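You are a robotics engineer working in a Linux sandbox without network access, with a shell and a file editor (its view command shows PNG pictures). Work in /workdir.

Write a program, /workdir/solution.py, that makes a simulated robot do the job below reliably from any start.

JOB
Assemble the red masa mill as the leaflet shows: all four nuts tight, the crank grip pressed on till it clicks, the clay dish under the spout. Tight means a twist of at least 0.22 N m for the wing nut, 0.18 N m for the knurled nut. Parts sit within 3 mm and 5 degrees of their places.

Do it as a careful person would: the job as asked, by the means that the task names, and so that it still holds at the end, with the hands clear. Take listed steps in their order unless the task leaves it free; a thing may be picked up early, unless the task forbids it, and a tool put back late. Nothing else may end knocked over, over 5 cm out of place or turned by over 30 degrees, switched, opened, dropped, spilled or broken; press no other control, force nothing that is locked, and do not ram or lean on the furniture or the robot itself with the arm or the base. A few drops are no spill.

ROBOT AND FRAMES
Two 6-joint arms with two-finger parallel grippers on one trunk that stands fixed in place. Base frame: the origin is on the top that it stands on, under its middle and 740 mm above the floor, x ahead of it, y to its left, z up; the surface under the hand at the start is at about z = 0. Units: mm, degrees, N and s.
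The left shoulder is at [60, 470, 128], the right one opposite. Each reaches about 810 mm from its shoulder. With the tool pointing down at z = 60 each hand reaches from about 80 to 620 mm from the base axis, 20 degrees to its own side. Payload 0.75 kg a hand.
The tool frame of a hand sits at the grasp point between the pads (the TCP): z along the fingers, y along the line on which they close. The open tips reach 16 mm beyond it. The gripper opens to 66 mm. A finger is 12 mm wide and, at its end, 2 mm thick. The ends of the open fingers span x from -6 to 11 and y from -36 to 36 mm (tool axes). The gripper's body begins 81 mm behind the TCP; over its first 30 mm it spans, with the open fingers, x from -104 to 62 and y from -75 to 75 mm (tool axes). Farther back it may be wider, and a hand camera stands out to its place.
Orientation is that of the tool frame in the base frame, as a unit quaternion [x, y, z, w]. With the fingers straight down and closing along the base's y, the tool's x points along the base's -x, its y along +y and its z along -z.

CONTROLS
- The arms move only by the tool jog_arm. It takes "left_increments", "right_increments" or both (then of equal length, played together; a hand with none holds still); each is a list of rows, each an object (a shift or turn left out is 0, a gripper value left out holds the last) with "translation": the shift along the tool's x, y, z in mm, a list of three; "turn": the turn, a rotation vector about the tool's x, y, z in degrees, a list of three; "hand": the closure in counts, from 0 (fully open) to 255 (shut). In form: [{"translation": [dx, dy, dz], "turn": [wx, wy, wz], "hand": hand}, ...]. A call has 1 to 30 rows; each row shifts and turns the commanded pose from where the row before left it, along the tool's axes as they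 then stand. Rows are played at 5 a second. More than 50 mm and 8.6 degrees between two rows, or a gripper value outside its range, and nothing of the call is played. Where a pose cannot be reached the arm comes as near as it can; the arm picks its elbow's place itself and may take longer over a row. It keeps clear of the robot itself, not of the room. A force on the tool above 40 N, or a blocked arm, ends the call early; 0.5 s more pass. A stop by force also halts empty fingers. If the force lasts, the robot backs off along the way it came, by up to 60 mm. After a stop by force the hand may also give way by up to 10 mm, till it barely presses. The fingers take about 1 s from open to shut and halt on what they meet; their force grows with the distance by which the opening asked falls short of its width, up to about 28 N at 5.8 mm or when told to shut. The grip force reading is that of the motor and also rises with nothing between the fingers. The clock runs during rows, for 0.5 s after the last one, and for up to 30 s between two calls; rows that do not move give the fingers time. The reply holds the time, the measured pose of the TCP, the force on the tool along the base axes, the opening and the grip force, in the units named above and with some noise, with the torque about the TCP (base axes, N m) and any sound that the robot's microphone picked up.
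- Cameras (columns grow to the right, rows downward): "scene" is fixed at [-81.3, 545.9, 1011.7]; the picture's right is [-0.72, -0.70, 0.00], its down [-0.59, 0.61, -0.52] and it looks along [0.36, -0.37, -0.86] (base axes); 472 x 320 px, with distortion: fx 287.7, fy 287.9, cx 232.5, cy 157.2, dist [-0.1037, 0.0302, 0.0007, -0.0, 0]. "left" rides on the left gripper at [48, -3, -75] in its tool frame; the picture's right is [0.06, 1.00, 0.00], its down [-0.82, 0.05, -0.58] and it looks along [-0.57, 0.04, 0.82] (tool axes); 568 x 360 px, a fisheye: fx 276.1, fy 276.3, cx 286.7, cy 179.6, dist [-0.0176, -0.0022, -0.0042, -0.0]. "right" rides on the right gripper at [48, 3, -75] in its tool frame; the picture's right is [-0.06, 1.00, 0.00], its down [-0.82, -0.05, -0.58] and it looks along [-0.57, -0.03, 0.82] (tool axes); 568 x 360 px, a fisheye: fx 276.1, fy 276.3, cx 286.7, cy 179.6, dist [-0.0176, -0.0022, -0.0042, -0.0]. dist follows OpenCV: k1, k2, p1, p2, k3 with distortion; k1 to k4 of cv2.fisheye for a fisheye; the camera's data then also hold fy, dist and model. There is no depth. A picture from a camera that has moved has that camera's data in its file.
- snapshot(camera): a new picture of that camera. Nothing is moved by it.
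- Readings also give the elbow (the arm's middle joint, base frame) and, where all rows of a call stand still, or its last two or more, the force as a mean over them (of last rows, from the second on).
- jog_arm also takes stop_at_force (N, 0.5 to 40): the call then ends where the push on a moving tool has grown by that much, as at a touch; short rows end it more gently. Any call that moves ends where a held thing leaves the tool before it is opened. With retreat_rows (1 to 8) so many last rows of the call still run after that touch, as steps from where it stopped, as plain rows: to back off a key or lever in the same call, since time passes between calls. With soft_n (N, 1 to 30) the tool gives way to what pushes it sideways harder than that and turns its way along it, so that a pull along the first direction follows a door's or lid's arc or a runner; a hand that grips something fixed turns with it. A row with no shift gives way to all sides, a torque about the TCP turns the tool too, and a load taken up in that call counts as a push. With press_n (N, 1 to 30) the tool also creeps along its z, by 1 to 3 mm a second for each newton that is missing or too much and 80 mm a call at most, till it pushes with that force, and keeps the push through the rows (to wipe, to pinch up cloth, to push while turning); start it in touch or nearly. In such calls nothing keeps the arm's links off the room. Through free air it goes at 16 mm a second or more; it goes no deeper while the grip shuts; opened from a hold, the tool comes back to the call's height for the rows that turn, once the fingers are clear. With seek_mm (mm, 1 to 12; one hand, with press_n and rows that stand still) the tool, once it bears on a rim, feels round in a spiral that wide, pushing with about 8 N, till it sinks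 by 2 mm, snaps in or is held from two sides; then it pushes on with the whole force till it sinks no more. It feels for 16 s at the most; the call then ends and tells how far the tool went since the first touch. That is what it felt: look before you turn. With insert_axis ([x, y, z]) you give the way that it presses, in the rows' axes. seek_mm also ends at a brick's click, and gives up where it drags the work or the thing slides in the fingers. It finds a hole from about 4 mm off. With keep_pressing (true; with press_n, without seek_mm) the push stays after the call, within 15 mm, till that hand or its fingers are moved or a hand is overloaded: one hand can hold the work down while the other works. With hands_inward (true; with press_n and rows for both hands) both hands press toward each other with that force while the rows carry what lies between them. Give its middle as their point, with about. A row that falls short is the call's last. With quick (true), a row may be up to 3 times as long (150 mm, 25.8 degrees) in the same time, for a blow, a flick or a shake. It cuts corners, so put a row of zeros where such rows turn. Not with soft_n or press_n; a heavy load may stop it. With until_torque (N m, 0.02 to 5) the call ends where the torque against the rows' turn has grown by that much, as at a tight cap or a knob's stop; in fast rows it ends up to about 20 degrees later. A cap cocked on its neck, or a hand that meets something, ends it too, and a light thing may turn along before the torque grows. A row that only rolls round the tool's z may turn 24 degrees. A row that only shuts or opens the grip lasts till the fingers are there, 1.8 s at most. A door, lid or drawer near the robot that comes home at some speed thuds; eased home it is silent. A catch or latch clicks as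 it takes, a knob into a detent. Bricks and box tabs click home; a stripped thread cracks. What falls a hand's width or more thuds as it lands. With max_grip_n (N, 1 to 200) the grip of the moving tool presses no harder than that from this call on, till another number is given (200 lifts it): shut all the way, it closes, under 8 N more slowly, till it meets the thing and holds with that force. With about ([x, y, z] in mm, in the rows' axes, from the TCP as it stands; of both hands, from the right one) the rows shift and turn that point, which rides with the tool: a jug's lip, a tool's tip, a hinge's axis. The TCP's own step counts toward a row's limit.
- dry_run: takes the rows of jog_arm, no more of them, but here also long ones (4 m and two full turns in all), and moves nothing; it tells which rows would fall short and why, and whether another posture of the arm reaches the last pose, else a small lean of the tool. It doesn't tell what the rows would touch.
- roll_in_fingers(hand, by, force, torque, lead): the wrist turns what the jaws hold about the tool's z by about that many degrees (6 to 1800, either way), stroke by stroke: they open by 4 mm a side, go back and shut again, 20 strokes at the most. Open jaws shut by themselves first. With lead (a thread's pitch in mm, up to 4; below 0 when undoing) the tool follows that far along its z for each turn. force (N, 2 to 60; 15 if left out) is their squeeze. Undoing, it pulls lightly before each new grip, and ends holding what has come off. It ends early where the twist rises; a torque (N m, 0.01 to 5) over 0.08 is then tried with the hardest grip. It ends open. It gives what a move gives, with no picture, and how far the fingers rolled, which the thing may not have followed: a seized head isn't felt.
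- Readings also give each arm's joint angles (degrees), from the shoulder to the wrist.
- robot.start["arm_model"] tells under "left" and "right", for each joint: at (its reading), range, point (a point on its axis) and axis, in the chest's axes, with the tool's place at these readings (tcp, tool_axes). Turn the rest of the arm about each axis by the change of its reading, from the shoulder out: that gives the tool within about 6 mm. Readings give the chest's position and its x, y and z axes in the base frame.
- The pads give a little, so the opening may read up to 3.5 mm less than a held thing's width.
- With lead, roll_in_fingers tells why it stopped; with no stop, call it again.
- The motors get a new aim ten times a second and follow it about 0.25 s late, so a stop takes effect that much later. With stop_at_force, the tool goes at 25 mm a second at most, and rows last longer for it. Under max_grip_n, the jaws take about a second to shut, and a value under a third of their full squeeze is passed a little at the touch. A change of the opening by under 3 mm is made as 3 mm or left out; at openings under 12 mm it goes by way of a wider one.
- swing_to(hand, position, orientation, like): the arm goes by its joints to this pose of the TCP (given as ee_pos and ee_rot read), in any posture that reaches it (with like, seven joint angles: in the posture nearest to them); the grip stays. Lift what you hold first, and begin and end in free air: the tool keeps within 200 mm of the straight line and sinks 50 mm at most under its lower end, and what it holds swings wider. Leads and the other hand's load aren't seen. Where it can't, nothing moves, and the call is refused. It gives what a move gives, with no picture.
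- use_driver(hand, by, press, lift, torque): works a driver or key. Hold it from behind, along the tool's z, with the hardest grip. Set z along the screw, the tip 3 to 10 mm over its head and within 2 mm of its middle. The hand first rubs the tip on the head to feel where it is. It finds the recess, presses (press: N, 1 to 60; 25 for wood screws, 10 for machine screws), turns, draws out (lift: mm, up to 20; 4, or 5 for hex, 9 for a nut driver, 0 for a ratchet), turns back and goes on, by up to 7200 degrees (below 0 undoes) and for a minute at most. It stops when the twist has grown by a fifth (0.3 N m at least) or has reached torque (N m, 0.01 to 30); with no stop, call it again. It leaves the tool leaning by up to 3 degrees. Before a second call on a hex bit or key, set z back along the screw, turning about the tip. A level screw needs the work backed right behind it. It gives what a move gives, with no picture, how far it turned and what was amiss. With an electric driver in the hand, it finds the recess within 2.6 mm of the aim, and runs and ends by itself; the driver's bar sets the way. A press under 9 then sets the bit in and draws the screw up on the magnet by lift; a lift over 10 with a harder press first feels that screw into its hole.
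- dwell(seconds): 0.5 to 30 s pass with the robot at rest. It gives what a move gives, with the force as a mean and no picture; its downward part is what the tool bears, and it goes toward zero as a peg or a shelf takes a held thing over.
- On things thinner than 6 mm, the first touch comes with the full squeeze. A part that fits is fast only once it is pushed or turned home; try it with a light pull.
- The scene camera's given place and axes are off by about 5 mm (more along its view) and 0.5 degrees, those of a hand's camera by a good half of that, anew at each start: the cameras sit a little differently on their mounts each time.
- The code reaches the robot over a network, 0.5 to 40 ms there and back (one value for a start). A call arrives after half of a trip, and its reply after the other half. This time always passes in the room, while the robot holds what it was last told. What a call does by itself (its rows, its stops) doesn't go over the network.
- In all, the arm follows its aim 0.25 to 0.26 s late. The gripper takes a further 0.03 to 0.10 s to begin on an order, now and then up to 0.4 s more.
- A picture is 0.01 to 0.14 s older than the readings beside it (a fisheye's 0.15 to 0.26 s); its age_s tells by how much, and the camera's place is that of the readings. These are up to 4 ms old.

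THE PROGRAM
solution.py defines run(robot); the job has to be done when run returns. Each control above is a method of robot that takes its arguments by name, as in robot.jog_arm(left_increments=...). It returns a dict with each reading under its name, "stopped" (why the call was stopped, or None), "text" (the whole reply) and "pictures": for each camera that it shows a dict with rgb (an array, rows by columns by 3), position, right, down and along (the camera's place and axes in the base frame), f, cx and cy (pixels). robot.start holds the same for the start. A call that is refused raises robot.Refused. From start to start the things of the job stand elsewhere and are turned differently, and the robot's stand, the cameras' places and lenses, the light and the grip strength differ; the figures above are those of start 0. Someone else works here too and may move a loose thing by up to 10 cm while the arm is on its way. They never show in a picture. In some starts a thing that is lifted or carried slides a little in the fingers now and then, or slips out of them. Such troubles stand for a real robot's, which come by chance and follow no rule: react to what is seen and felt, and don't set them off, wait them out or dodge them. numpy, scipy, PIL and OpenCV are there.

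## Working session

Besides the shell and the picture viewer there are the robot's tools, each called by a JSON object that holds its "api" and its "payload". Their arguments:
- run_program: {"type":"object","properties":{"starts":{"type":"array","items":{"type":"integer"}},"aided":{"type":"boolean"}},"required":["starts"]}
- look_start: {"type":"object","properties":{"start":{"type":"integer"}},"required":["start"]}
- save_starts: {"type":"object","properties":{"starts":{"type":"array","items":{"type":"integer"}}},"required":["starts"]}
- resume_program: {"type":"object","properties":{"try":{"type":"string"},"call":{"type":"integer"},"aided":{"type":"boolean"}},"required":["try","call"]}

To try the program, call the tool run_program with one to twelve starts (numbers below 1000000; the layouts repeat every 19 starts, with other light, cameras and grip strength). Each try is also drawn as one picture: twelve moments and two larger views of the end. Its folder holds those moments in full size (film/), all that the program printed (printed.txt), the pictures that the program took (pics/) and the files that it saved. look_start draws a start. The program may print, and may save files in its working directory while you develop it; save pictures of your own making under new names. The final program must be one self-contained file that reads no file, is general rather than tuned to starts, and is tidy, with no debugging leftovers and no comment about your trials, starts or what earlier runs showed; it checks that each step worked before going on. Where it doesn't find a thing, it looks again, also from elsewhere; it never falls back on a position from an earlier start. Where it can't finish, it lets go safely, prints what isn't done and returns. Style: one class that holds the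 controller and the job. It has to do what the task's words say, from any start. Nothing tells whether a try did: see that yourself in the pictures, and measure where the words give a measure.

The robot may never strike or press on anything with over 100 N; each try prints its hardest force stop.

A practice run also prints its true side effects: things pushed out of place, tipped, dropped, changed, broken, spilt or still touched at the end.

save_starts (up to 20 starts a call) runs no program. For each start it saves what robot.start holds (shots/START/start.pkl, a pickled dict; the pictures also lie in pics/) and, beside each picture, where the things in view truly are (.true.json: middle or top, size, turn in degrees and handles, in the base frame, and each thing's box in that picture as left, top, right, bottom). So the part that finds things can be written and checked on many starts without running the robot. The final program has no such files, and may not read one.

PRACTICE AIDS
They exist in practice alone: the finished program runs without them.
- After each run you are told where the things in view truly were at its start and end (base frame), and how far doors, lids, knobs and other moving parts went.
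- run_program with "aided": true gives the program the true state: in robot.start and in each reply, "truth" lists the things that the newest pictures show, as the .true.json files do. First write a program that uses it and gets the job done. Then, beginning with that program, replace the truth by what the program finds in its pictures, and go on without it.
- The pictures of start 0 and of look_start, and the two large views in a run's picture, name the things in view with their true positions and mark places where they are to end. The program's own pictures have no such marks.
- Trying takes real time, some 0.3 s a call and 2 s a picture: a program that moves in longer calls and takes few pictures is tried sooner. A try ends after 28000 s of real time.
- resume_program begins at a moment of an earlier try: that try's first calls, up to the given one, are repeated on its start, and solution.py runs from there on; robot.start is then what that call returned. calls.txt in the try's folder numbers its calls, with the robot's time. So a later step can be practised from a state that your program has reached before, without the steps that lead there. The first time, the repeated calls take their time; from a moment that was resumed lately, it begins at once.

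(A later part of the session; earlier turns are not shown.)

View /workdir/v/m.png

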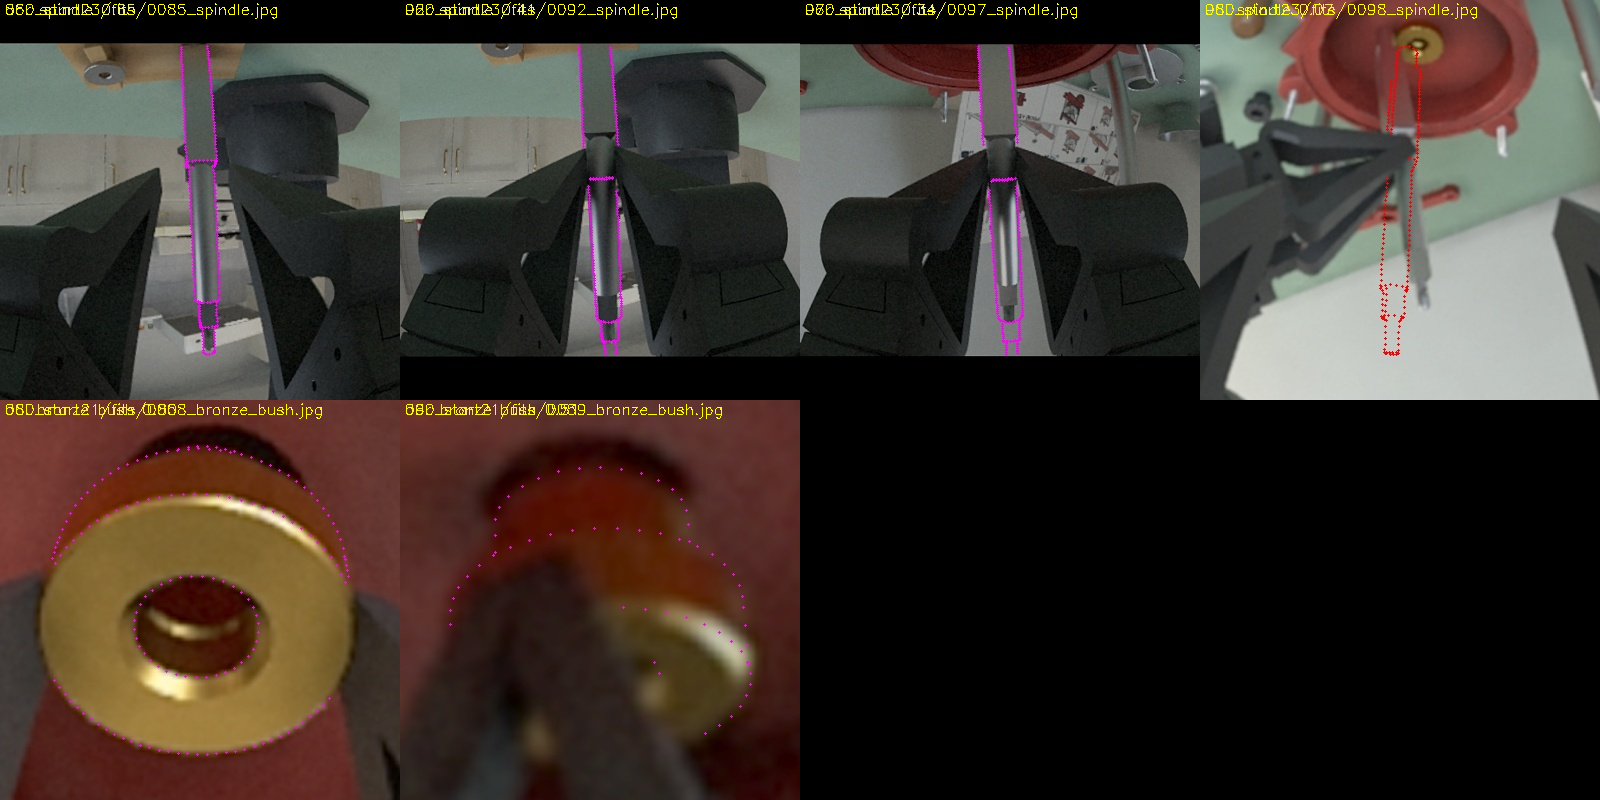

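```bash
cd /workdir; wc -l src/*.py tools/devjob.py tools/exp.py; nproc; sed -n 1,420p src/g_job.py
```

```text
   126 src/a_math.py
   111 src/b_shape.py
   232 src/c_view.py
   183 src/d_arm.py
   230 src/e_parts.py
    85 src/f_plan.py
  1202 src/g_job.py
   129 tools/devjob.py
    86 tools/exp.py
  2384 total
2


# ----------------------------------------------------------------------------------------------
# The controller and the job.
# ----------------------------------------------------------------------------------------------

ROOMY = 16.0      # mm kept clear around a hand that travels
TALLEST = 200.0   # nothing on the table is higher; the hands stay above it till they have seen the table
FAR = 40.0        # gaps wider than this count alike
CROWDED = 25.0    # a neighbour that is nearer than this may be in the fingers' way
FAINT = 0.23      # the share of its edges that has to show of a part that is known to be there
WALLS = 720, 672  # x of the wall ahead and y of the one to the left
LEAFLET = 535, 110     # the leaflet leans in the corner beyond this
TABLE = (40, -420), (700, 660)     # the part of the table that the hands can reach
ON_TABLE = spread(3, 3, 1.5, 0.4, 0.4, 4)   # the doubt about a part that was just found,
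IN_HAND = spread(1.5, 1.5, 1.5, 2, 2, 3)    # about one that was just taken,
SEATED = spread(0.5, 0.5, 0.7, 0.3, 0.3, 2)   # and about one that was just fitted


class Trouble(Exception):
    """A step did not go as it should."""


@dataclasses.dataclass
class Way:
    """How an arm takes a thing from its start to its seat or, if not final, to a better spot on the table."""

    cost: float
    arm: Arm = None
    thing: Thing = None
    grip: Grip = None
    start: np.ndarray = None
    goal: np.ndarray = None
    approach: np.ndarray = None     # where it comes from, as a shift from the goal
    drop: float = 0                 # how far over the goal it is let go
    final: bool = True

    def __lt__(self, other):
        return self.cost < other.cost


def span(a, b):
    """Roughly how far a hand's parts move between two poses."""
    return max(np.linalg.norm(a[:3, 3] - b[:3, 3]), 4.5 * np.linalg.norm(rotation_vector(inverse(a) @ b)) / DEG)


def fixture_gaps(points):
    """How far points are from the robot's pole, the walls and the leaflet."""
    x, y, z = points.T
    leaflet = np.max([0.9 * (LEAFLET[0] - x) + 0.44 * z, LEAFLET[1] - y, z - 275], axis=0)
    return np.min([np.hypot(x + 10, y) - 45, WALLS[0] - x, WALLS[1] - y, leaflet], axis=0)


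def resting(place, doubt):
    """A doubt along the base's axes, for a part at this place; on its side it may also have rolled."""
    return seen_from(place, doubt) + spread(0, 0, 0, 0, 0, 12 * on_its_side(place))


def closure(width):
    return int(round(255 * (1 - np.clip(width / OPEN, 0, 1))))


class MillAssembler:
    def __init__(self, robot):
        self.robot, self.reply = robot, robot.start
        self.left, self.right = self.arms = [Arm(side, robot.start) for side in ('left', 'right')]
        self.things = make_things()
        self.named = {thing.name: thing for thing in self.things}
        self.mill = self.named['mill']
        self.belief = Belief([(arm, name) for arm in self.arms for name in ('offsets', 'mount', 'bias')]
                             + [(thing, 'place') for thing in self.things])
        self.floor, self.heard, self.draw = TALLEST, '', np.random.default_rng(0)

    def other(self, arm):
        return self.right if arm is self.left else self.left

    # Moving ------------------------------------------------------------------------------------

    def order(self, control, **arguments):
        self.reply = getattr(self.robot, control)(**arguments)
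        self.heard += str(self.reply.get('heard', ''))
        for arm in self.arms:
            arm.read(self.reply)
        return self.reply

    def take_over(self, arm, aim=None):
        """Sets the arm's command, by default to where the arm stands, so that later rows start from a known pose."""
        aim = arm.joints + arm.lags(arm.joints)[0] if aim is None else aim
        tool = arm.forward(aim)
        self.order('swing_to', hand=arm.side, position=tool[:3, 3].tolist(),
                   orientation=Rotation.from_matrix(tool[:3, :3]).as_quat().tolist(), like=np.insert(aim, 2, 0).tolist())
        arm.aim = aim

    @staticmethod
    def rows(arm, aims):
        """The rows that lead the command through these joint aims."""
        rows, tools = [], [arm.forward(aim) for aim in [arm.aim, *aims]]
        for a, b in zip(tools, tools[1:]):
            count = int(span(a, b) // 38) + 1
            for i in range(count):
                step = to_twist(inverse(between(a, b, i / count)) @ between(a, b, (i + 1) / count))
                rows.append({'translation': step[:3].tolist(), 'turn': (step[3:] / DEG).tolist()})
        return rows

    def play(self, arm, aims, width=None, rest=0, **options):
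        rows = self.rows(arm, aims) + [{'translation': [0, 0, 0]} for _ in range(rest)]
        if width is not None:
            rows[0]['hand'] = closure(width)
        arm.aim = aims[-1] if len(aims) else arm.aim
        for first in range(0, len(rows), 30):
            reply = self.order('jog_arm', **{arm.side + '_increments': rows[first:first + 30]}, **options)
            if reply['stopped'] or 'out of reach' in reply['text']:
                self.take_over(arm)
                raise Trouble(f"the {arm.side} arm stopped: {reply['stopped'] or 'out of reach'}")

    def glide(self, arm, way, pace, rest=0, lead=None, led=1):
        """Follows joint waypoints at a pace in mm a row, leading each joint by its friction and sag.

        With a lead the tool is taken to be in touch, so that falling short teaches nothing about the sag.
        Joints whose entry in led is 0 are not led by their friction."""
        way = np.array([arm.joints, *way])
        tools = [arm.forward(joints) for joints in way]
        lengths = np.array([span(a, b) + 1e-3 for a, b in zip(tools, tools[1:])])
        middles = np.cumsum(lengths) - lengths / 2
        limits = np.r_[np.broadcast_to(pace, len(lengths)), 5, 5]
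        paces = np.sqrt((limits ** 2 + 16 * abs(middles[:, None] - np.r_[middles, 0, lengths.sum()])).min(1))
        clock = np.r_[0, np.cumsum(lengths / paces)]
        times = np.linspace(0, clock[-1], int(np.ceil(clock[-1])) + 1)
        samples = np.transpose([np.interp(times, clock, column) for column in way.T])
        extra = np.zeros(6) if lead is None else lead
        sag, play = arm.lags(arm.joints)
        side, aims = np.clip((arm.aim - arm.joints - sag) / play, -1, 1), []
        for before, joints in zip(samples, samples[1:]):
            side, (sag, play) = np.clip(side + (joints - before) / 0.06, -1, 1), arm.lags(joints)
            aims.append(joints + sag + side * play * led + extra)
        self.play(arm, aims, rest=rest)
        if lead is None:
            arm.sag = arm.sag + 0.25 * np.clip(way[-1] - arm.joints, -1, 1) * (abs(side) == 1)

    @staticmethod
    def line(arm, start, end):
        """Joint waypoints along a straight line; None where some of it is out of reach."""
        count = int(span(start, end) // 8) + 1
        way = [arm.joints_for(between(start, end, (i + 1) / count), 0) for i in range(count)]
        return None if any(joints is None for joints in way) else way

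    def slide(self, arm, tool, pace=10, **options):
        way = self.line(arm, arm.tool(), tool)
        if way is None:
            raise Trouble(f'the {arm.side} arm cannot reach along its way')
        self.glide(arm, way, pace, **options)

    def set_fingers(self, arm, width):
        self.play(arm, [], width, rest=1)

    # Keeping clear -----------------------------------------------------------------------------

    def obstacles(self, arm, without=(), more=()):
        clouds = [carry(thing.where(), thing.fine) for thing in self.things
                  if thing.place is not None and thing.holder is not arm and thing not in without]
        clouds += [] if self.other(arm) in without else [self.other(arm).cloud(self.other(arm).joints)]
        return cKDTree(np.vstack([*clouds, *more]), balanced_tree=False, compact_nodes=False)

    @staticmethod
    def room(obstacles, points, limit=FAR):
        return np.minimum(obstacles.query(points, distance_upper_bound=limit)[0], fixture_gaps(points)).clip(max=limit)

    def hand_gap(self, arm, obstacles, joints, width, step=4, limit=FAR):
        """The room around the hand and arm. Fingertips need less of it than the rest."""
        cloud = hand_cloud(round(width), step)
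        points = carry(arm.tool(joints), cloud)
        gaps = np.minimum(self.room(obstacles, points, limit), points[:, 2] - self.floor)
        gaps += np.clip(cloud[:, 2] / 2, 0, 6) * (gaps > 1.8)
        return min(gaps.min(), self.room(obstacles, arm.links(joints)[:24], limit + 35).min() - 35)

    def load_gap(self, arm, obstacles, joints):
        if arm.load is None:
            return FAR
        points = carry(arm.tool(joints) @ arm.load.place, arm.load.coarse)
        return min(self.room(obstacles, points).min(), points[:, 2].min())

    def gaps(self, arm, obstacles, joints, width):
        return np.array([self.hand_gap(arm, obstacles, joints, width, limit=ROOMY + 3), self.load_gap(arm, obstacles, joints)])

    def leg(self, arm, obstacles, joints, width, way):
        """Waypoints along a straight line, each with its room, until there is enough room or the line is blocked."""
        start, widest, steps = arm.tool(joints), self.gaps(arm, obstacles, joints, width), []
        for distance in range(6, 260, 6):
            joints = arm.joints_for(shifted(start, way * distance), 0)
            if joints is None:
                break
            gaps = self.gaps(arm, obstacles, joints, width)
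            if (gaps < np.where(widest > 4, 2.2, np.minimum(widest - 2, 0))).any():
                break
            steps.append((joints, gaps.min()))
            widest[0] = max(widest[0], gaps[0] - 1)
            if gaps.min() >= ROOMY:
                break
        return steps

    def way_out(self, arm, obstacles, joints, width):
        """Waypoints from a tight place to where there is room to travel; None if there is no such way."""
        first, start = self.gaps(arm, obstacles, joints, width), arm.tool(joints)
        if first.min() >= ROOMY:
            return []
        back, home = -start[:3, 2], unit((arm.shoulder - start[:3, 3]) * (1, 1, 0))
        corners = [[]] if first.min() > 6 else []
        for way in [UP] if first[1] < 6 else [UP, back] if arm.load else [back, UP]:
            steps = self.leg(arm, obstacles, joints, width, way)
            if steps and steps[-1][1] >= ROOMY:
                return [step[0] for step in steps]
            corners = [steps[:end] for end in range(len(steps), 0, -3) if steps[end - 1][1] > 6][:3] + corners
        ways = UP + home, home, *(UP / 2 + direction(heading(home) + turn) for turn in (70, -70, 140, -140))
        for steps, way in itertools.product(corners or [[]], ways):
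            steps = steps + self.leg(arm, obstacles, steps[-1][0] if steps else joints, width, unit(way))
            if steps and steps[-1][1] >= ROOMY:
                return [step[0] for step in steps]
        return None

    def crossing(self, arm, obstacles, start, end, width):
        """Waypoints and their room on the straight way between two postures; None if it is not clear."""
        count = int(max(span(arm.forward(start), arm.forward(end)), 6 * abs(end - start).max()) // 15) + 1
        way, gaps = np.linspace(start, end, count + 1)[1:], []
        for joints in way:
            gaps.append(min(self.hand_gap(arm, obstacles, joints, width, 8), self.load_gap(arm, obstacles, joints)))
            if gaps[-1] < ROOMY - 3 or joints[4] < 8:
                return None
        return list(zip(way, gaps))

    def route(self, arm, obstacles, start, end, width):
        """A clear way between two roomy postures: straight, else the shortest over raised, drawn-in or shaken ones."""
        stops = [start, end]
        crossing = functools.lru_cache(None)(lambda i, j: self.crossing(arm, obstacles, stops[i], stops[j], width))
        if crossing(0, 1):
            return crossing(0, 1)
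        for shake, share, up, inward in itertools.product((0, 15), (0, 0.5, 1), (10, 40, 80, 140, 210), (0, 70, 150)):
            joints = start + share * (end - start) + self.draw.normal(0, shake, 6) * (1, 0, 0, 1, 1, 1)
            wrist = arm.links(joints)[0] - arm.shoulder
            moved = wrist + UP * up - inward * unit(wrist * (1, 1, 0))
            joints = arm.joints_for(shifted(arm.tool(joints), moved * min(1, 580 / np.linalg.norm(moved)) - wrist))
            if joints is not None and self.crossing(arm, obstacles, joints, joints, width):
                stops.append(joints)
        lengths = (abs(np.array(stops)[:, None] - stops) * (3, 3, 2, 1, 1, 1)).max(2) + 10
        while (after := dijkstra(lengths, indices=1, return_predecessors=True)[1])[0] >= 0:
            legs = [(0, after[0])]
            while crossing(*legs[-1]):
                if legs[-1][1] == 1:
                    return [point for leg in legs for point in crossing(*leg)]
                legs.append((legs[-1][1], after[legs[-1][1]]))
            lengths[legs[-1]] = lengths[legs[-1][::-1]] = np.inf
        return None

    def leave(self, arm):
        """Takes a hand out of a tight place."""
        out = self.way_out(arm, self.obstacles(arm), arm.joints, arm.width)
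        if out is None:
            raise Trouble(f'the {arm.side} hand finds no way out')
        if out:
            self.glide(arm, out, 12)

    def travel(self, arm, tool, width=None, rest=1):
        """Takes the tool to a pose anywhere, clear of everything that is known."""
        if width is not None and abs(width - arm.width) > 3:
            self.leave(arm)
            self.set_fingers(arm, width)
        obstacles, goal = self.obstacles(arm), arm.joints_for(tool, 0)
        if goal is None or self.hand_gap(arm, obstacles, goal, arm.width) < 1.5:
            raise Trouble(f'the {arm.side} arm cannot reach its goal')
        out, back = (self.way_out(arm, obstacles, joints, arm.width) for joints in (arm.joints, goal))
        middle = None
        if out is not None and back is not None:
            middle = self.route(arm, obstacles, ([arm.joints] + out)[-1], ([goal] + back)[-1], arm.width)
        if middle is None:
            raise Trouble(f'the {arm.side} arm finds no clear way')
        way = out + [joints for joints, _ in middle] + ([goal] + back)[-2::-1]
        self.glide(arm, way, [12] * len(out) + [np.clip(gap, 12, 34) for _, gap in middle] + [12] * len(back), rest)
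        arm.bias = np.eye(4)
        self.belief.reset((arm, 'bias'), spread(0.6, 0.6, 0.6, 0.15, 0.15, 0.15))

    # Seeing ------------------------------------------------------------------------------------

    def snapshot(self, arm):
        """A picture with the arm, joints and opening that it was taken with."""
        picture = self.robot.snapshot(camera=arm.side)['pictures'][arm.side]
        arm.joints = arm.matched(arm.joints, 0.5, camera_pose(picture) @ inverse(arm.given_mount), 0.02)
        return picture, arm, arm.joints, arm.width

    @staticmethod
    def view(snapshot):
        picture, arm, joints, width = snapshot
        view = View(picture, arm, joints)
        for polygon in finger_covers(width):
            view.cover(carry(inverse(arm.mount), polygon))
        return view

    @staticmethod
    def arm_terms(arm, joints, frame, sign):
        """How the arm's errors move its tool, as a twist in this frame."""
        return [((arm, 'offsets'), sign * adjoint(inverse(frame)) @ arm.twists(joints + arm.offsets)),
                ((arm, 'bias'), sign * adjoint(inverse(frame) @ arm.tool(joints)))]

    def dependence(self, view, thing):
        """How all the unknowns move a thing as this view shows it."""
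        arm, place = view.arm, thing.where()
        terms = [((thing, 'place'), np.eye(6)), ((arm, 'mount'), -adjoint(inverse(place) @ view.eye()))]
        terms += self.arm_terms(arm, view.joints, place, -1)
        if thing.holder:
            terms += self.arm_terms(thing.holder, thing.holder.joints, place, 1)
        return self.belief.dependence(terms)

    def hiders(self, view, thing):
        """The shapes, in the camera's frame, that may stand before a thing."""
        eye, into, other = view.eye()[:3, 3], inverse(view.eye()), self.other(view.arm)
        way = thing.where()[:3, 3] - eye
        hiders = [(hand_shape(round(other.width)), into @ other.tool())]
        for near in self.things:
            if near is not thing and near.place is not None:
                off = near.where()[:3, 3] - eye
                if np.linalg.norm(off - way * np.clip(off @ way / (way @ way), 0, 1)) < near.size + thing.size:
                    hiders.append((near.shape, into @ near.where()))
        return hiders

    def locate(self, view, thing, least=0.35):
        """Looks for a thing where it is believed to be, and improves all beliefs if it is seen there."""
        expected, dependence = inverse(view.eye()) @ thing.where(), self.dependence(view, thing)
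        fit = view.fit(thing.shape, expected, self.belief.doubt(dependence), self.hiders(view, thing))
        if fit is None or fit.support < least or self.belief.surprise(dependence, *fit.evidence(expected)) > 5:
            return None
        self.belief.update(dependence, *fit.evidence(expected))
        return fit

    def look(self, arms, things):
        """Takes a picture with each hand and returns the things that were seen."""
        views = [self.view(self.snapshot(arm)) for arm in arms]
        return {thing for thing in things for view in views if self.locate(view, thing)}

    def believe(self, thing, place, doubt, holder=None):
        if thing.holder:
            thing.holder.load = None
        thing.place, thing.holder = place, holder
        if holder:
            holder.load = thing
        self.belief.reset((thing, 'place'), doubt)

    @staticmethod
    def viewpoint(arm, target, distance, azimuth, lean, roll=0):
        """The tool pose whose camera has the target at this distance, ahead of the fingertips."""
        sight = unit((-0.3, 0, 0.95))
        axes = tool_axes(azimuth, lean) @ rotation(sight * roll * DEG)
        return pose(target - axes @ (arm.mount[:3, 3] + sight * distance), axes)

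    def bearing(self, arm, point):
        return heading(point - arm.shoulder)

    def park(self, arm):
        home = pose(arm.shoulder * (1, 1, 0) + 260 * direction(-15 * np.sign(arm.shoulder[1])) + UP * 290,
                    tool_axes(-15 * np.sign(arm.shoulder[1]), 20))
        if span(arm.tool(), home) > 30:
            self.travel(arm, home, rest=0)

    # Searching ---------------------------------------------------------------------------------

    @staticmethod
    def nearest(views, point, count):
        """The views that show a point from closest by."""
        showing = [view for view in views if view.shows(carry(inverse(view.eye()), [point]))[0]]
        return sorted(showing, key=lambda view: np.linalg.norm(view.eye()[:3, 3] - point))[:count]

    def support(self, views, thing):
        """How well the nearest views bear out that a thing is about where it is believed to be."""
        doubt = resting(thing.place, spread(1.5, 1.5, 0.3, 0.1, 0.1, 6 if on_its_side(thing.place) else 2))
        fits = [view.fit(thing.shape, inverse(view.eye()) @ thing.place, doubt, self.hiders(view, thing), 2)
                for view in self.nearest(views, thing.place[:3, 3] + UP * 15, 3)]
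        return np.mean([fit.support for fit in fits if fit] or [0])

    def put(self, thing, place):
        """Takes a thing to stand here, with whatever still rides on it, and returns them all."""
        self.believe(thing, place, ON_TABLE if place is None else resting(place, ON_TABLE))
        riders = [rider for rider in self.things if rider.stand and rider.stand[0] == thing.name]
        for rider in riders:
            self.believe(rider, None if place is None else place @ rider.stand[1], ON_TABLE)
        return [thing] + riders

    def search(self, snapshots, things, low, high):
        """Seeks things on a patch of the table, the most telling first, and returns those not found."""
        views = [self.view(snapshot) for snapshot in snapshots]
        for thing in things:
            self.put(thing, None)
        known = [carry(thing.place, thing.fine) for thing in self.things if thing.place is not None and not thing.holder]
        for view, points in itertools.product(views, known):
            view.blot(carry(inverse(view.eye()), points))
        plan = Plan(views, low, high)
        plan.free[(plan.places > np.add(LEAFLET, 12)).all(2)] = 0
        for points in known:
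            plan.strike(points[points[:, 2] < 45])
        for thing in sorted(things, key=lambda thing: TELLING.index(thing.name)):
            rated = [(score + np.mean([self.support(views, each) for each in self.put(thing, place)])
                      - 0.1 * sum(np.linalg.norm(place[:3, 3] - miss) < 12 for miss in thing.misses), place)
                     for rest in (thing.poses if thing.way else thing.poses[:1]) for score, place in plan.candidates(thing, rest, 4)]
            rating, place = max(rated, key=lambda entry: entry[0])
            for each in self.put(thing, place if rating > 1.05 else None):
                if each.place is not None:
                    for view in self.nearest(views, place[:3, 3] + UP * 15, 3):
                        self.locate(view, each)
                    plan.strike(carry(each.place, each.fine))
        return [thing for thing in things if thing.place is None]

    # Calibrating -------------------------------------------------------------------------------

    def learn_mount(self, snapshot):
        """The fingers show in their own camera's picture and tell how it sits on the hand."""
        picture, arm, joints, width = snapshot
        dependence, expected = self.belief.dependence([((arm, 'mount'), -adjoint(arm.mount))]), inverse(arm.mount)
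        fit = View(picture, arm, joints).fit(finger_edges(width), expected, self.belief.doubt(dependence))
        if fit and fit.support > 0.6:
            self.belief.update(dependence, *fit.evidence(expected))

    def doubt_arms(self, share):
        for arm in self.arms:
            self.belief.reset((arm, 'offsets'), np.diag(share * np.array([1.3, 0.5, 0.5, 3, 3, 3])) ** 2)
```

```bash
cd /workdir; sed -n 420,830p src/g_job.py
```

```text
            self.belief.reset((arm, 'offsets'), np.diag(share * np.array([1.3, 0.5, 0.5, 3, 3, 3])) ** 2)
            self.belief.reset((arm, 'mount'), share ** 2 * spread(2.5, 2.5, 4, 0.3, 0.3, 0.3))

    def learn_from_mill(self, snapshot):
        arm = snapshot[1]
        self.belief.reset((arm, 'bias'), spread(0.3, 0.3, 0.3, 0.08, 0.08, 0.08))
        fit = self.locate(self.view(snapshot), self.mill, 0.45)
        arm.bias = np.eye(4)
        return fit

    def photograph(self, arm, target, distance, turn=0, leans=(-10, 5, 20, 35), roll=0):
        """A snapshot of the target from the nearest viewpoint like this that has room; None if none has."""
        obstacles = self.obstacles(arm)
        for farther, lean in itertools.product((0, 30, 60, 100, 140), leans):
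            tool = self.viewpoint(arm, target, distance + farther, self.bearing(arm, target) + turn, lean, roll)
            joints = arm.joints_for(tool, 6)
            if joints is not None and self.hand_gap(arm, obstacles, joints, OPEN, 8) > ROOMY + 4:
                self.travel(arm, tool, OPEN, rest=2)
                return self.snapshot(arm)
        return None

    def survey(self):
        """Pictures of the whole table, from above."""
        targets = {self.right: [(220, -60), (370, -90), (540, -160), (350, -290), (190, -270)],
                   self.left: [(440, 520), (260, 470), (440, 300), (250, 260), (230, 70), (380, 110)]}
        snapshots = []
        for arm in (self.right, self.left):
            self.park(self.other(arm))
            snapshots += [self.photograph(arm, np.array([*target, 0.0]), 310) for target in targets[arm]]
        return [snapshot for snapshot in snapshots if snapshot]

    def find_mill(self, snapshots):
        """The mill is the largest red patch."""
        patches = []
        for snapshot in snapshots:
            red, green, blue = np.moveaxis(cv2.blur(np.asarray(snapshot[0]['rgb'], np.float32), (3, 3)) + 8, 2, 0)
            mask = (red > 1.4 * green) & (red > 1.3 * blue) & (green < 1.3 * blue)
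            _, _, stats, middles = cv2.connectedComponentsWithStats(mask.astype(np.uint8))
            patches += [(area, middle, snapshot) for area, middle in zip(stats[1:, 4], middles[1:])]
        for _, middle, snapshot in sorted(patches, key=lambda patch: -patch[0])[:4]:
            view, fits = self.view(snapshot), []
            spot = view.spot(middle, 65)
            for yaw in (0, 12, -12):
                self.believe(self.mill, upright(*spot[:2], 0, yaw), spread(15, 15, 0.01, 0.01, 0.01, 4))
                doubt = self.belief.doubt(self.dependence(view, self.mill))
                fit = view.fit(self.mill.shape, inverse(view.eye()) @ self.mill.place, doubt, keep=10)
                fits += [fit] if fit else []
            best = max(fits, key=lambda fit: fit.support, default=None)
            if best and best.support > 0.45:
                place = view.eye() @ best.place
                self.believe(self.mill, upright(*place[:2, 3], 0, yaw_of(place)), spread(20, 20, 0.01, 0.01, 0.01, 4))
                self.belief.update(self.dependence(view, self.mill), *best.evidence(inverse(view.eye()) @ self.mill.place))
                return
        raise Trouble('the mill is not in sight')

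    def calibrate(self, snapshots):
        """Finds each arm's joint and camera errors from pictures of the mill, which is bolted down."""
        looks = {self.left: [(260, 35, 25, 40), (260, -20, 30, -45), (250, 10, 0, 85), (250, 10, 5, -80), (280, 15, 42, 0),
                             (230, 20, 0, 0)],
                 self.right: [(340, 0, 35, 0), (320, -25, 40, 35), (320, 20, 40, -40), (330, 0, 35, 80), (330, 0, 35, -80),
                              (400, -5, 45, 0)]}
        for arm in self.arms:
            self.park(self.other(arm))
            for distance, turn, lean, roll in looks[arm]:
                snapshot = self.photograph(arm, carry(self.mill.place, (0, 0, 80)), distance, turn, (lean, lean + 8), roll)
                if snapshot:
                    snapshots.append(snapshot)
                    self.learn_from_mill(snapshot)
        for share in (0.5, 0.3):
            self.doubt_arms(share)
            self.belief.reset((self.mill, 'place'), spread(3, 3, 0.01, 0.01, 0.01, 0.5))
            for arm in self.arms:
                for snapshot in [snapshot for snapshot in snapshots if snapshot[1] is arm][:3]:
                    self.learn_mount(snapshot)
            seen = [snapshot[1] for snapshot in snapshots if self.learn_from_mill(snapshot)]
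        if min(seen.count(arm) for arm in self.arms) < 4:
            raise Trouble('the mill does not show clearly enough')
        self.doubt_arms(0)
        self.belief.reset((self.mill, 'place'), np.zeros((6, 6)))

    def get_ready(self):
        for arm in self.arms:
            self.take_over(arm)
        self.doubt_arms(1)
        snapshots = self.survey()
        for arm in self.arms:
            self.learn_mount(next(snapshot for snapshot in snapshots if snapshot[1] is arm))
        self.find_mill(snapshots)
        self.calibrate(snapshots)
        self.search(snapshots, [thing for thing in self.things[1:] if not thing.stand], *TABLE)
        self.floor = 0

    # Choosing grips ----------------------------------------------------------------------------

    def strain(self, arm, obstacles, tool, width):
        """What speaks against a tool pose: little room and awkward joints. Infinite where it cannot be."""
        joints = arm.joints_for(tool, 4)
        gap = 0 if joints is None else self.hand_gap(arm, obstacles, joints, width, 3, 12)
        if gap < 2.5:
            return np.inf
        return 250 / gap ** 2 - 1.7 + (joints[3] / 70) ** 2 + (joints[5] / 130) ** 4 + (37 / joints[2]) ** 4 + (22 / joints[4]) ** 4

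    def approach(self, obstacles, thing, place, final):
        """The shift that frees a thing from a place: up, over all that is beside it and through it, or out from under the spout."""
        if final and thing.name == 'dish':
            return self.mill.place[:3, :3] @ (-62, 0, ROOMY + 3)
        points = np.vstack([carry(place, thing.fine), place[:3, 3]])
        beside = cKDTree(points[:, :2]).query(obstacles.data[:, :2], distance_upper_bound=12)[0] < 12
        return UP * (max(obstacles.data[beside & (obstacles.data[:, 2] < 260), 2].max(initial=0) - place[2, 3], 0) + ROOMY)

    def landing(self, arm, obstacles, tool, width, approach, drop):
        """The strain of setting a thing down, and how far above its goal it has to be let go."""
        if arm.joints_for(shifted(tool, approach)) is None:
            return np.inf, 0
        worst, best = 0, (np.inf, 0)
        for distance in np.r_[np.arange(0, drop + 1, 4), np.arange(drop + 6, np.linalg.norm(approach), 8)][::-1]:
            worst = max(worst, self.strain(arm, obstacles, shifted(tool, distance * unit(approach)), width + 7))
            if worst == np.inf:
                break
            best = min(best, (worst + distance / 4, distance)) if distance <= drop else best
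        return best

    def choose(self, arm, thing, start, goals, final, limit):
        """The best way, if any costs less than a limit, for an arm to take a thing from its start to one of the goals."""
        obstacles, best, landings = self.obstacles(arm, [thing, self.other(arm)]), Way(limit), {}
        approach, lift = self.approach(obstacles, thing, goals[0], final), self.approach(obstacles, thing, start, False) + 12 * UP
        takes = [(grip.cost + self.strain(arm, obstacles, start @ grip.tool, grip.width + 12), grip)
                 for grip in thing.grips if grip.cost < limit]
        for cost, grip in sorted(takes, key=lambda take: take[0]):
            if cost >= best.cost:
                break
            if arm.joints_for(shifted(start @ grip.tool, lift), 4) is None:
                continue
            way = best
            for goal in goals:
                key = np.round(goal @ grip.tool + 1e-4, 2).tobytes()
                if key not in landings:
                    landings[key] = self.landing(arm, obstacles, goal @ grip.tool, grip.width, approach, thing.drop * final)
                way = min(way, Way(cost + landings[key][0], arm, thing, grip, start, goal, approach, landings[key][1], final))
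            if way is not best and self.way_out(arm, obstacles, arm.joints_for(start @ grip.tool), grip.width + 12) is not None:
                best = way
        return best

    def seat_of(self, thing, height=0):
        """Where a part belongs, or a place straight over that."""
        return self.named[thing.onto].place @ thing.seat @ upright(0, 0, height, thing.turn)

    @staticmethod
    def lying(thing):
        """Where a thing lies, taken as resting squarely on its support; a round one as not turned about its axis."""
        rest = min(thing.poses, key=lambda rest: abs(tilt_of(rest) - tilt_of(thing.place)))
        yaw = heading(thing.place[:3, 2]) + 90 if on_its_side(rest) else yaw_of(thing.place) * bool(thing.period)
        return upright(*thing.place[:2, 3], thing.stand[1][2, 3] if thing.stand else thing.rest, yaw) @ rest

    def squared(self, thing):
        """The same at the height at which it was seen, which makes up for the arm's own error."""
        return pose(thing.place[:3, 3], self.lying(thing)[:3, :3])

    @staticmethod
    def ease(arm, grips, spot):
        """The cost of the first grip from above that an arm can reach on a thing at a spot."""
        return next((grip.cost for grip in grips
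                     if spot[2] @ grip.tool[:, 2] < -0.4 and arm.joints_for(spot @ grip.tool, 5) is not None), np.inf)

    def restaging(self, arm, thing, rest, goals, best):
        """A better way, if there is one, by which an arm first puts a thing in a resting pose on a free spot.

        From there the left hand has to get it to one of the goals, or from its side to its feet. With no goals it stays."""
        obstacles, start, spots = self.obstacles(arm, [thing, self.other(arm)]), self.lying(thing), []
        takes = [grip for grip in thing.grips if self.strain(arm, obstacles, start @ grip.tool, grip.width + 12) < 30]
        centred = shifted(rest, -carry(rest, thing.coarse).mean(0) * (1, 1, 0))
        period, step = (360, 40) if on_its_side(rest) else (thing.period, 20)
        for x, y, yaw in itertools.product(range(200, 330, step), range(-160, 340, step), range(0, period or 1, 30) if takes else ()):
            spot = upright(x, y, 0, yaw) @ centred
            room = self.room(obstacles, carry(spot, thing.coarse), 50).min()
            if room > (12 if goals else CROWDED):
                cost = self.ease(arm, takes if thing.period else thing.grips, spot) + self.ease(self.left, thing.grips, spot)
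                spots.append((cost - room / 10 + np.hypot(x - 250, y) / 100, spot))
        for _, spot in sorted(spots, key=lambda spot: spot[0])[:60:3]:
            way = self.choose(arm, thing, start, [spun(spot, turn) for turn in ((0,) if thing.period else ROUND)], False, best.cost - 4)
            if way.arm and goals:
                final = thing.name == 'spindle' or not on_its_side(rest)
                ends = goals if final else [upright(*spot[:2, 3], 0, turn) for turn in ROUND]
                onward = self.choose(self.left, thing, spot, ends, final, best.cost - way.cost - 3)
                way = dataclasses.replace(way, cost=way.cost + onward.cost + 3) if onward.arm else onward
            if way.arm:
                best = way
                if best.cost < 12 + thing.drop / 4 + min(grip.cost for grip in takes) + 10 * on_its_side(rest):
                    break
        return best

    def clearing(self, thing):
        """The best way to take a loose neighbour away from a part that the fingers cannot get at."""
        surface = cKDTree(carry(thing.place, thing.fine))
        gaps = {near: surface.query(carry(near.place, near.fine))[0].min() for near in self.things[2:]
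                if near is not thing and near.place is not None and not near.seated and not near.stand}
        for near, arm in itertools.product(sorted(gaps, key=gaps.get), self.arms):
            if gaps[near] < CROWDED and (way := self.restaging(arm, near, near.poses[0], [], Way(np.inf))).arm:
                return way
        raise Trouble(f'no hand can bring the {thing.name} to its place')

    def plan(self, thing):
        """The best way to bring a part to its seat: by either hand, or by way of a better spot on the table."""
        thing.turn = 0
        goals, best = [spun(self.seat_of(thing, thing.perch), turn) for turn in thing.turns], Way(np.inf)
        if thing.name == 'crank':
            goals = [min(goals, key=lambda goal: abs(yaw_of(inverse(self.mill.place @ CRANK_PLACE) @ goal)))]
        for arm, handicap in zip(self.arms, (0, 3)):
            if best.cost > 8 + best.drop / 4 and (tilt_of(thing.place) < 30 or thing.name == 'spindle'):
                way = self.choose(arm, thing, self.lying(thing), goals, True, np.inf)
                best = min(best, dataclasses.replace(way, cost=way.cost + handicap))
        for arm in self.arms:
            if best.final and best.cost > 12 + best.drop / 4 and thing.name != 'spindle':
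                best = self.restaging(arm, thing, thing.poses[0], goals, best)
        for arm in self.arms:
            if best.arm is None and tilt_of(thing.place) > 30:
                best = self.restaging(arm, thing, min(thing.poses, key=lambda rest: abs(rest[2, 2])), goals, best)
        if best.arm is None:
            return self.clearing(thing)
        thing.turn = yaw_of(inverse(self.seat_of(thing)) @ best.goal) * best.final
        return best

    # Taking ------------------------------------------------------------------------------------

    def steer(self, arm, point, target, within, tries=6):
        """Corrects with few joints until this point of the tool is close to a target."""
        for _ in range(tries):
            at = carry(arm.tool(), point)
            if np.linalg.norm((target - at) * (1, 1, 0.5)) < within:
                break
            turns = np.linalg.pinv(arm.levers(arm.joints, at).T * (1, 1, 0.3, 0, 1, 0)) @ (target - at)
            self.glide(arm, [arm.joints + turns * (1, 1, 0.3, 0, 1, 0)], 3, rest=1)

    def settle(self, arm, tool, point, within=0.5, tries=6):
        """Moves to a pose, with most care for this point of the tool."""
        if span(arm.tool(), tool) > 3:
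            self.slide(arm, tool, 6, rest=1)
        self.steer(arm, point, carry(tool, point), within, tries)

    def orient(self, view, thing, fit, turns, beyond=0):
        """Turns the belief about a thing to where its edges beyond a radius match the picture best."""
        scores, hiders, doubt = {}, self.hiders(view, thing), spread(0.2, 0.2, 0.2, 0.05, 0.05, 0.05)
        for turn in turns:
            place = spun(fit.place, turn)
            points, tangents = view.visible(thing.shape, place, hiders)
            far = np.hypot(*points.T[:2]) >= beyond
            if far.sum() >= 12:
                scores[turn] = view.refine(points[far], tangents[far], place, place, doubt, (3, 2.5)).support
        best = max(scores, key=lambda turn: sum(score * np.exp(-(turn - at) ** 2 / 2) for at, score in scores.items()), default=0)
        thing.place = spun(thing.place, yaw_of(inverse(thing.where()) @ view.eye() @ spun(fit.place, best)))

    def sight(self, arm, thing):
        """A close look at a thing on the table; True if it is about where it was believed to be."""
        view = self.view(self.snapshot(arm))
        self.put(thing, self.squared(thing))
        fit = self.locate(view, thing)
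        if fit and thing.name in ('grinding plate', 'worm') and not on_its_side(thing.place):
            self.orient(view, thing, fit, range(-45, 45, 3))
            self.put(thing, thing.place)
            self.locate(view, thing)
        return bool(fit)

    def hover(self, arm, tool, width):
        """A pose on the way in to a tool pose, from which the camera sees what the fingers will meet."""
        obstacles = self.obstacles(arm)
        out = self.way_out(arm, obstacles, arm.joints_for(tool, 0), width)
        if not out:
            raise Trouble(f'the {arm.side} hand finds no way in')
        last = arm.tool(out[-1])
        farther = shifted(tool, 42 * unit(last[:3, 3] - tool[:3, 3]))
        joints = arm.joints_for(farther)
        return farther if len(out) < 7 and joints is not None and self.hand_gap(arm, obstacles, joints, width) > ROOMY else last

    def close_in(self, arm, tool, width):
        """From the hover over a thing: goes in and shuts the fingers on it; on a flat one, with the tips on the table."""
        self.settle(arm, shifted(tool, 14 * unit(arm.tool()[:3, 3] - tool[:3, 3])), PINCH[:3, 3], 1.5)
        self.settle(arm, tool, PINCH[:3, 3], 0.9, 14)
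        if carry(tool, FINGER)[:, 2].min() < 3.5:
            self.slide(arm, raised(tool, -4.5), 3, rest=1, lead=np.zeros(6))
        self.set_fingers(arm, 0)
        if not -5 < arm.width - width < 4 or arm.width < 0.5:
            raise Trouble(f'the {arm.side} fingers closed to {arm.width} mm, not to {width} mm')

    def grasp(self, thing, way):
        """Takes hold of a thing, lifts it a little and looks how it is held."""
        arm, tool = way.arm, self.squared(thing) @ way.grip.tool
        self.close_in(arm, tool, way.grip.width)
        off = inverse(arm.tool()) @ tool
        self.believe(thing, pose(off[:3, 3] * (1, 0, 1), off[:3, :3]) @ inverse(way.grip.tool), IN_HAND, arm)
        thing.stand, thing.rest = None, 0
        self.slide(arm, raised(arm.tool(), 24), 6, rest=2)
        if not self.locate(self.view(self.snapshot(arm)), thing, FAINT):
            raise Trouble(f'the {thing.name} does not show in the hand')

    def let_go(self, arm, thing, place, doubt):
        self.set_fingers(arm, min(arm.width + 8, OPEN))
        self.believe(thing, place, doubt)

    def set_down(self, arm, thing, spot):
        self.travel(arm, raised(spot, 24) @ inverse(thing.place))
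        self.look([arm], [thing])
        self.slide(arm, raised(spot, -1) @ inverse(thing.place), 5, rest=1, lead=np.zeros(6))
        self.let_go(arm, thing, spot, resting(spot, ON_TABLE))
        thing.rest = carry(spot, thing.fine)[:, 2].min()
        self.leave(arm)

    def find(self, arm, thing):
        """Looks again for a thing that is not where it was: first around there, then all over the table."""
        sought = self.named[thing.stand[0]] if thing.stand else thing
        if thing.place is not None:
            spot = thing.where()[:3, 3] * (1, 1, 0)
            snapshots = [self.photograph(arm, spot, 290, turn) for turn in (-20, 20)]
            if not self.search([snapshot for snapshot in snapshots if snapshot], [sought], spot[:2] - 180, spot[:2] + 180):
                return
        if self.search(self.survey(), [sought], *TABLE):
            raise Trouble(f'the {thing.name} is nowhere to be seen')

    def take(self, way):
        """Goes for a thing, which ends in the hand unless it has been moved."""
        arm, thing, width = way.arm, way.thing, way.grip.width + 12
        thing.way = way
        self.park(self.other(arm))
        self.travel(arm, self.hover(arm, way.start @ way.grip.tool, width), width, rest=2)
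        if not self.sight(arm, thing):
            thing.misses += (thing.place[:3, 3],)
            self.find(arm, thing)
        elif span(way.start, self.lying(thing)) < 35:
            self.grasp(thing, way)

    def fetch(self, thing):
        """Gets a part into the hand that will fit it. A grip that came to nothing before is taken less readily."""
        if thing.way and not thing.holder:
            thing.grips = [grip._replace(cost=grip.cost + 2 * (span(grip.tool, thing.way.grip.tool) < 100)) for grip in thing.grips]
        for _ in range(10):
            for arm in self.arms:
                if arm.load and not arm.load.way.final:
                    self.set_down(arm, arm.load, arm.load.way.goal)
            if thing.holder:
                return thing.holder
            if thing.place is None:
                self.find(self.left, thing)
            self.take(self.plan(thing))
        raise Trouble(f'the {thing.name} does not stay where it is seen')

    # Fitting -----------------------------------------------------------------------------------

    def offset(self, thing):
        """A part's place as seen from its seat."""
        return inverse(self.seat_of(thing)) @ thing.where()

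    def watch(self, arm, thing):
        """Sends the free hand to where its camera sees a held part from the side as it goes to its seat."""
        holder, lookouts = thing.holder, []
        places = [self.seat_of(thing, height) for height in (0, *thing.gates)]
        tools = [place @ inverse(thing.place) for place in places]
        postures = [holder.joints_for(tool, 0) for tool in tools]
        obstacles = self.obstacles(arm, more=[holder.cloud(joints) for joints in postures if joints is not None])
        target = np.mean([carry(place, thing.coarse.mean(0)) for place in places], axis=0)
        target = (target + carry(self.mill.place, (0, 0, 150))) / 2
        for distance, turn, lean in itertools.product((230, 260, 290, 340, 400), (0, 20, -20, 40, -40), (45, 35, 25)):
            tool = self.viewpoint(arm, target, distance, self.bearing(arm, target) + turn, lean)
            joints = arm.joints_for(tool, 6)
            if joints is not None and self.hand_gap(arm, obstacles, joints, OPEN, 8) > ROOMY + 8:
                eye = carry(inverse(tools[-1]) @ tool, arm.mount[:3, 3])
                hidden = hand_shape(round(holder.width)).hides(carry(thing.place, thing.coarse), eye).mean()
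                lookouts.append((4 * hidden + distance / 100 + abs(turn) / 50 - lean / 40, tool))
        if not lookouts:
            raise Trouble(f'the {arm.side} hand has no room to watch from')
        self.travel(arm, min(lookouts, key=lambda lookout: lookout[0])[1], OPEN)

    def check_hold(self, arm, thing):
        """Looks with both hands at the mill and at the held part, which may have shifted in the fingers."""
        views = [self.view(self.snapshot(each)) for each in (arm, self.other(arm))]
        crank = self.named['crank']
        base = crank if crank.seated and thing.onto != 'mill' else self.named[thing.onto]
        self.belief.loosen((arm, 'bias'), spread(0.3, 0.3, 0.3, 0.05, 0.05, 0.05))
        if base is not self.mill:
            self.belief.loosen((base, 'place'), spread(0.6, 0.6, 0.2, 0.4, 0.4, 1) if base is crank else spread(0.1, 0.1, 0.1, 0.15, 0.15, 1))
        for known, view in itertools.product(dict.fromkeys([self.mill, base]), views):
            self.locate(view, known)
        if base is crank:
            self.align_spindle()
        for shift, least in ((0.3, 0.33), (2.5, FAINT)):
            self.belief.loosen((thing, 'place'), shift ** 2 * spread(1, 1, 1, 1.7, 1.7, 1.7))
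            near, far = (self.locate(view, thing, least) for view in views)
            if far and thing.name == 'upper plate':
                self.orient(views[1], thing, far, np.arange(-6, 6.1, 0.5), beyond=75)
            if near:
                return
        if not far:
            raise Trouble(f'the {thing.name} does not show in the hand')

    def align_spindle(self):
        """The spindle has play in its bushes; it runs from the lower one through the hub of the crank."""
        spindle = self.named['spindle']
        seat = self.seat_of(spindle)
        axis = unit(carry(self.named['crank'].place, (0, 0, 7)) - seat[:3, 3])
        spindle.place = pose(seat[:3, 3], rotation(np.cross(seat[:3, 2], axis)) @ seat[:3, :3])

    def carrying(self, thing, height, aside=(0, 0, 0)):
        """The tool pose that holds a part at a height over its seat, shifted aside (mm) and turned (degrees)."""
        return self.seat_of(thing, height) @ upright(*aside[:2], 0, aside[2]) @ inverse(thing.place)

    def hold_over(self, arm, thing, height, within=0.5, aside=(0, 0, 0)):
        self.settle(arm, self.carrying(thing, height, aside), thing.place[:3, 3], within)

    def lower(self, arm, thing, height, pace=4, aside=(0, 0, 0)):
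        """Lowers a held part towards a height over its seat, and returns the height that it gets to."""
        self.slide(arm, self.carrying(thing, height, aside), pace, rest=1, lead=np.zeros(6))
        return self.offset(thing)[2, 3]
```

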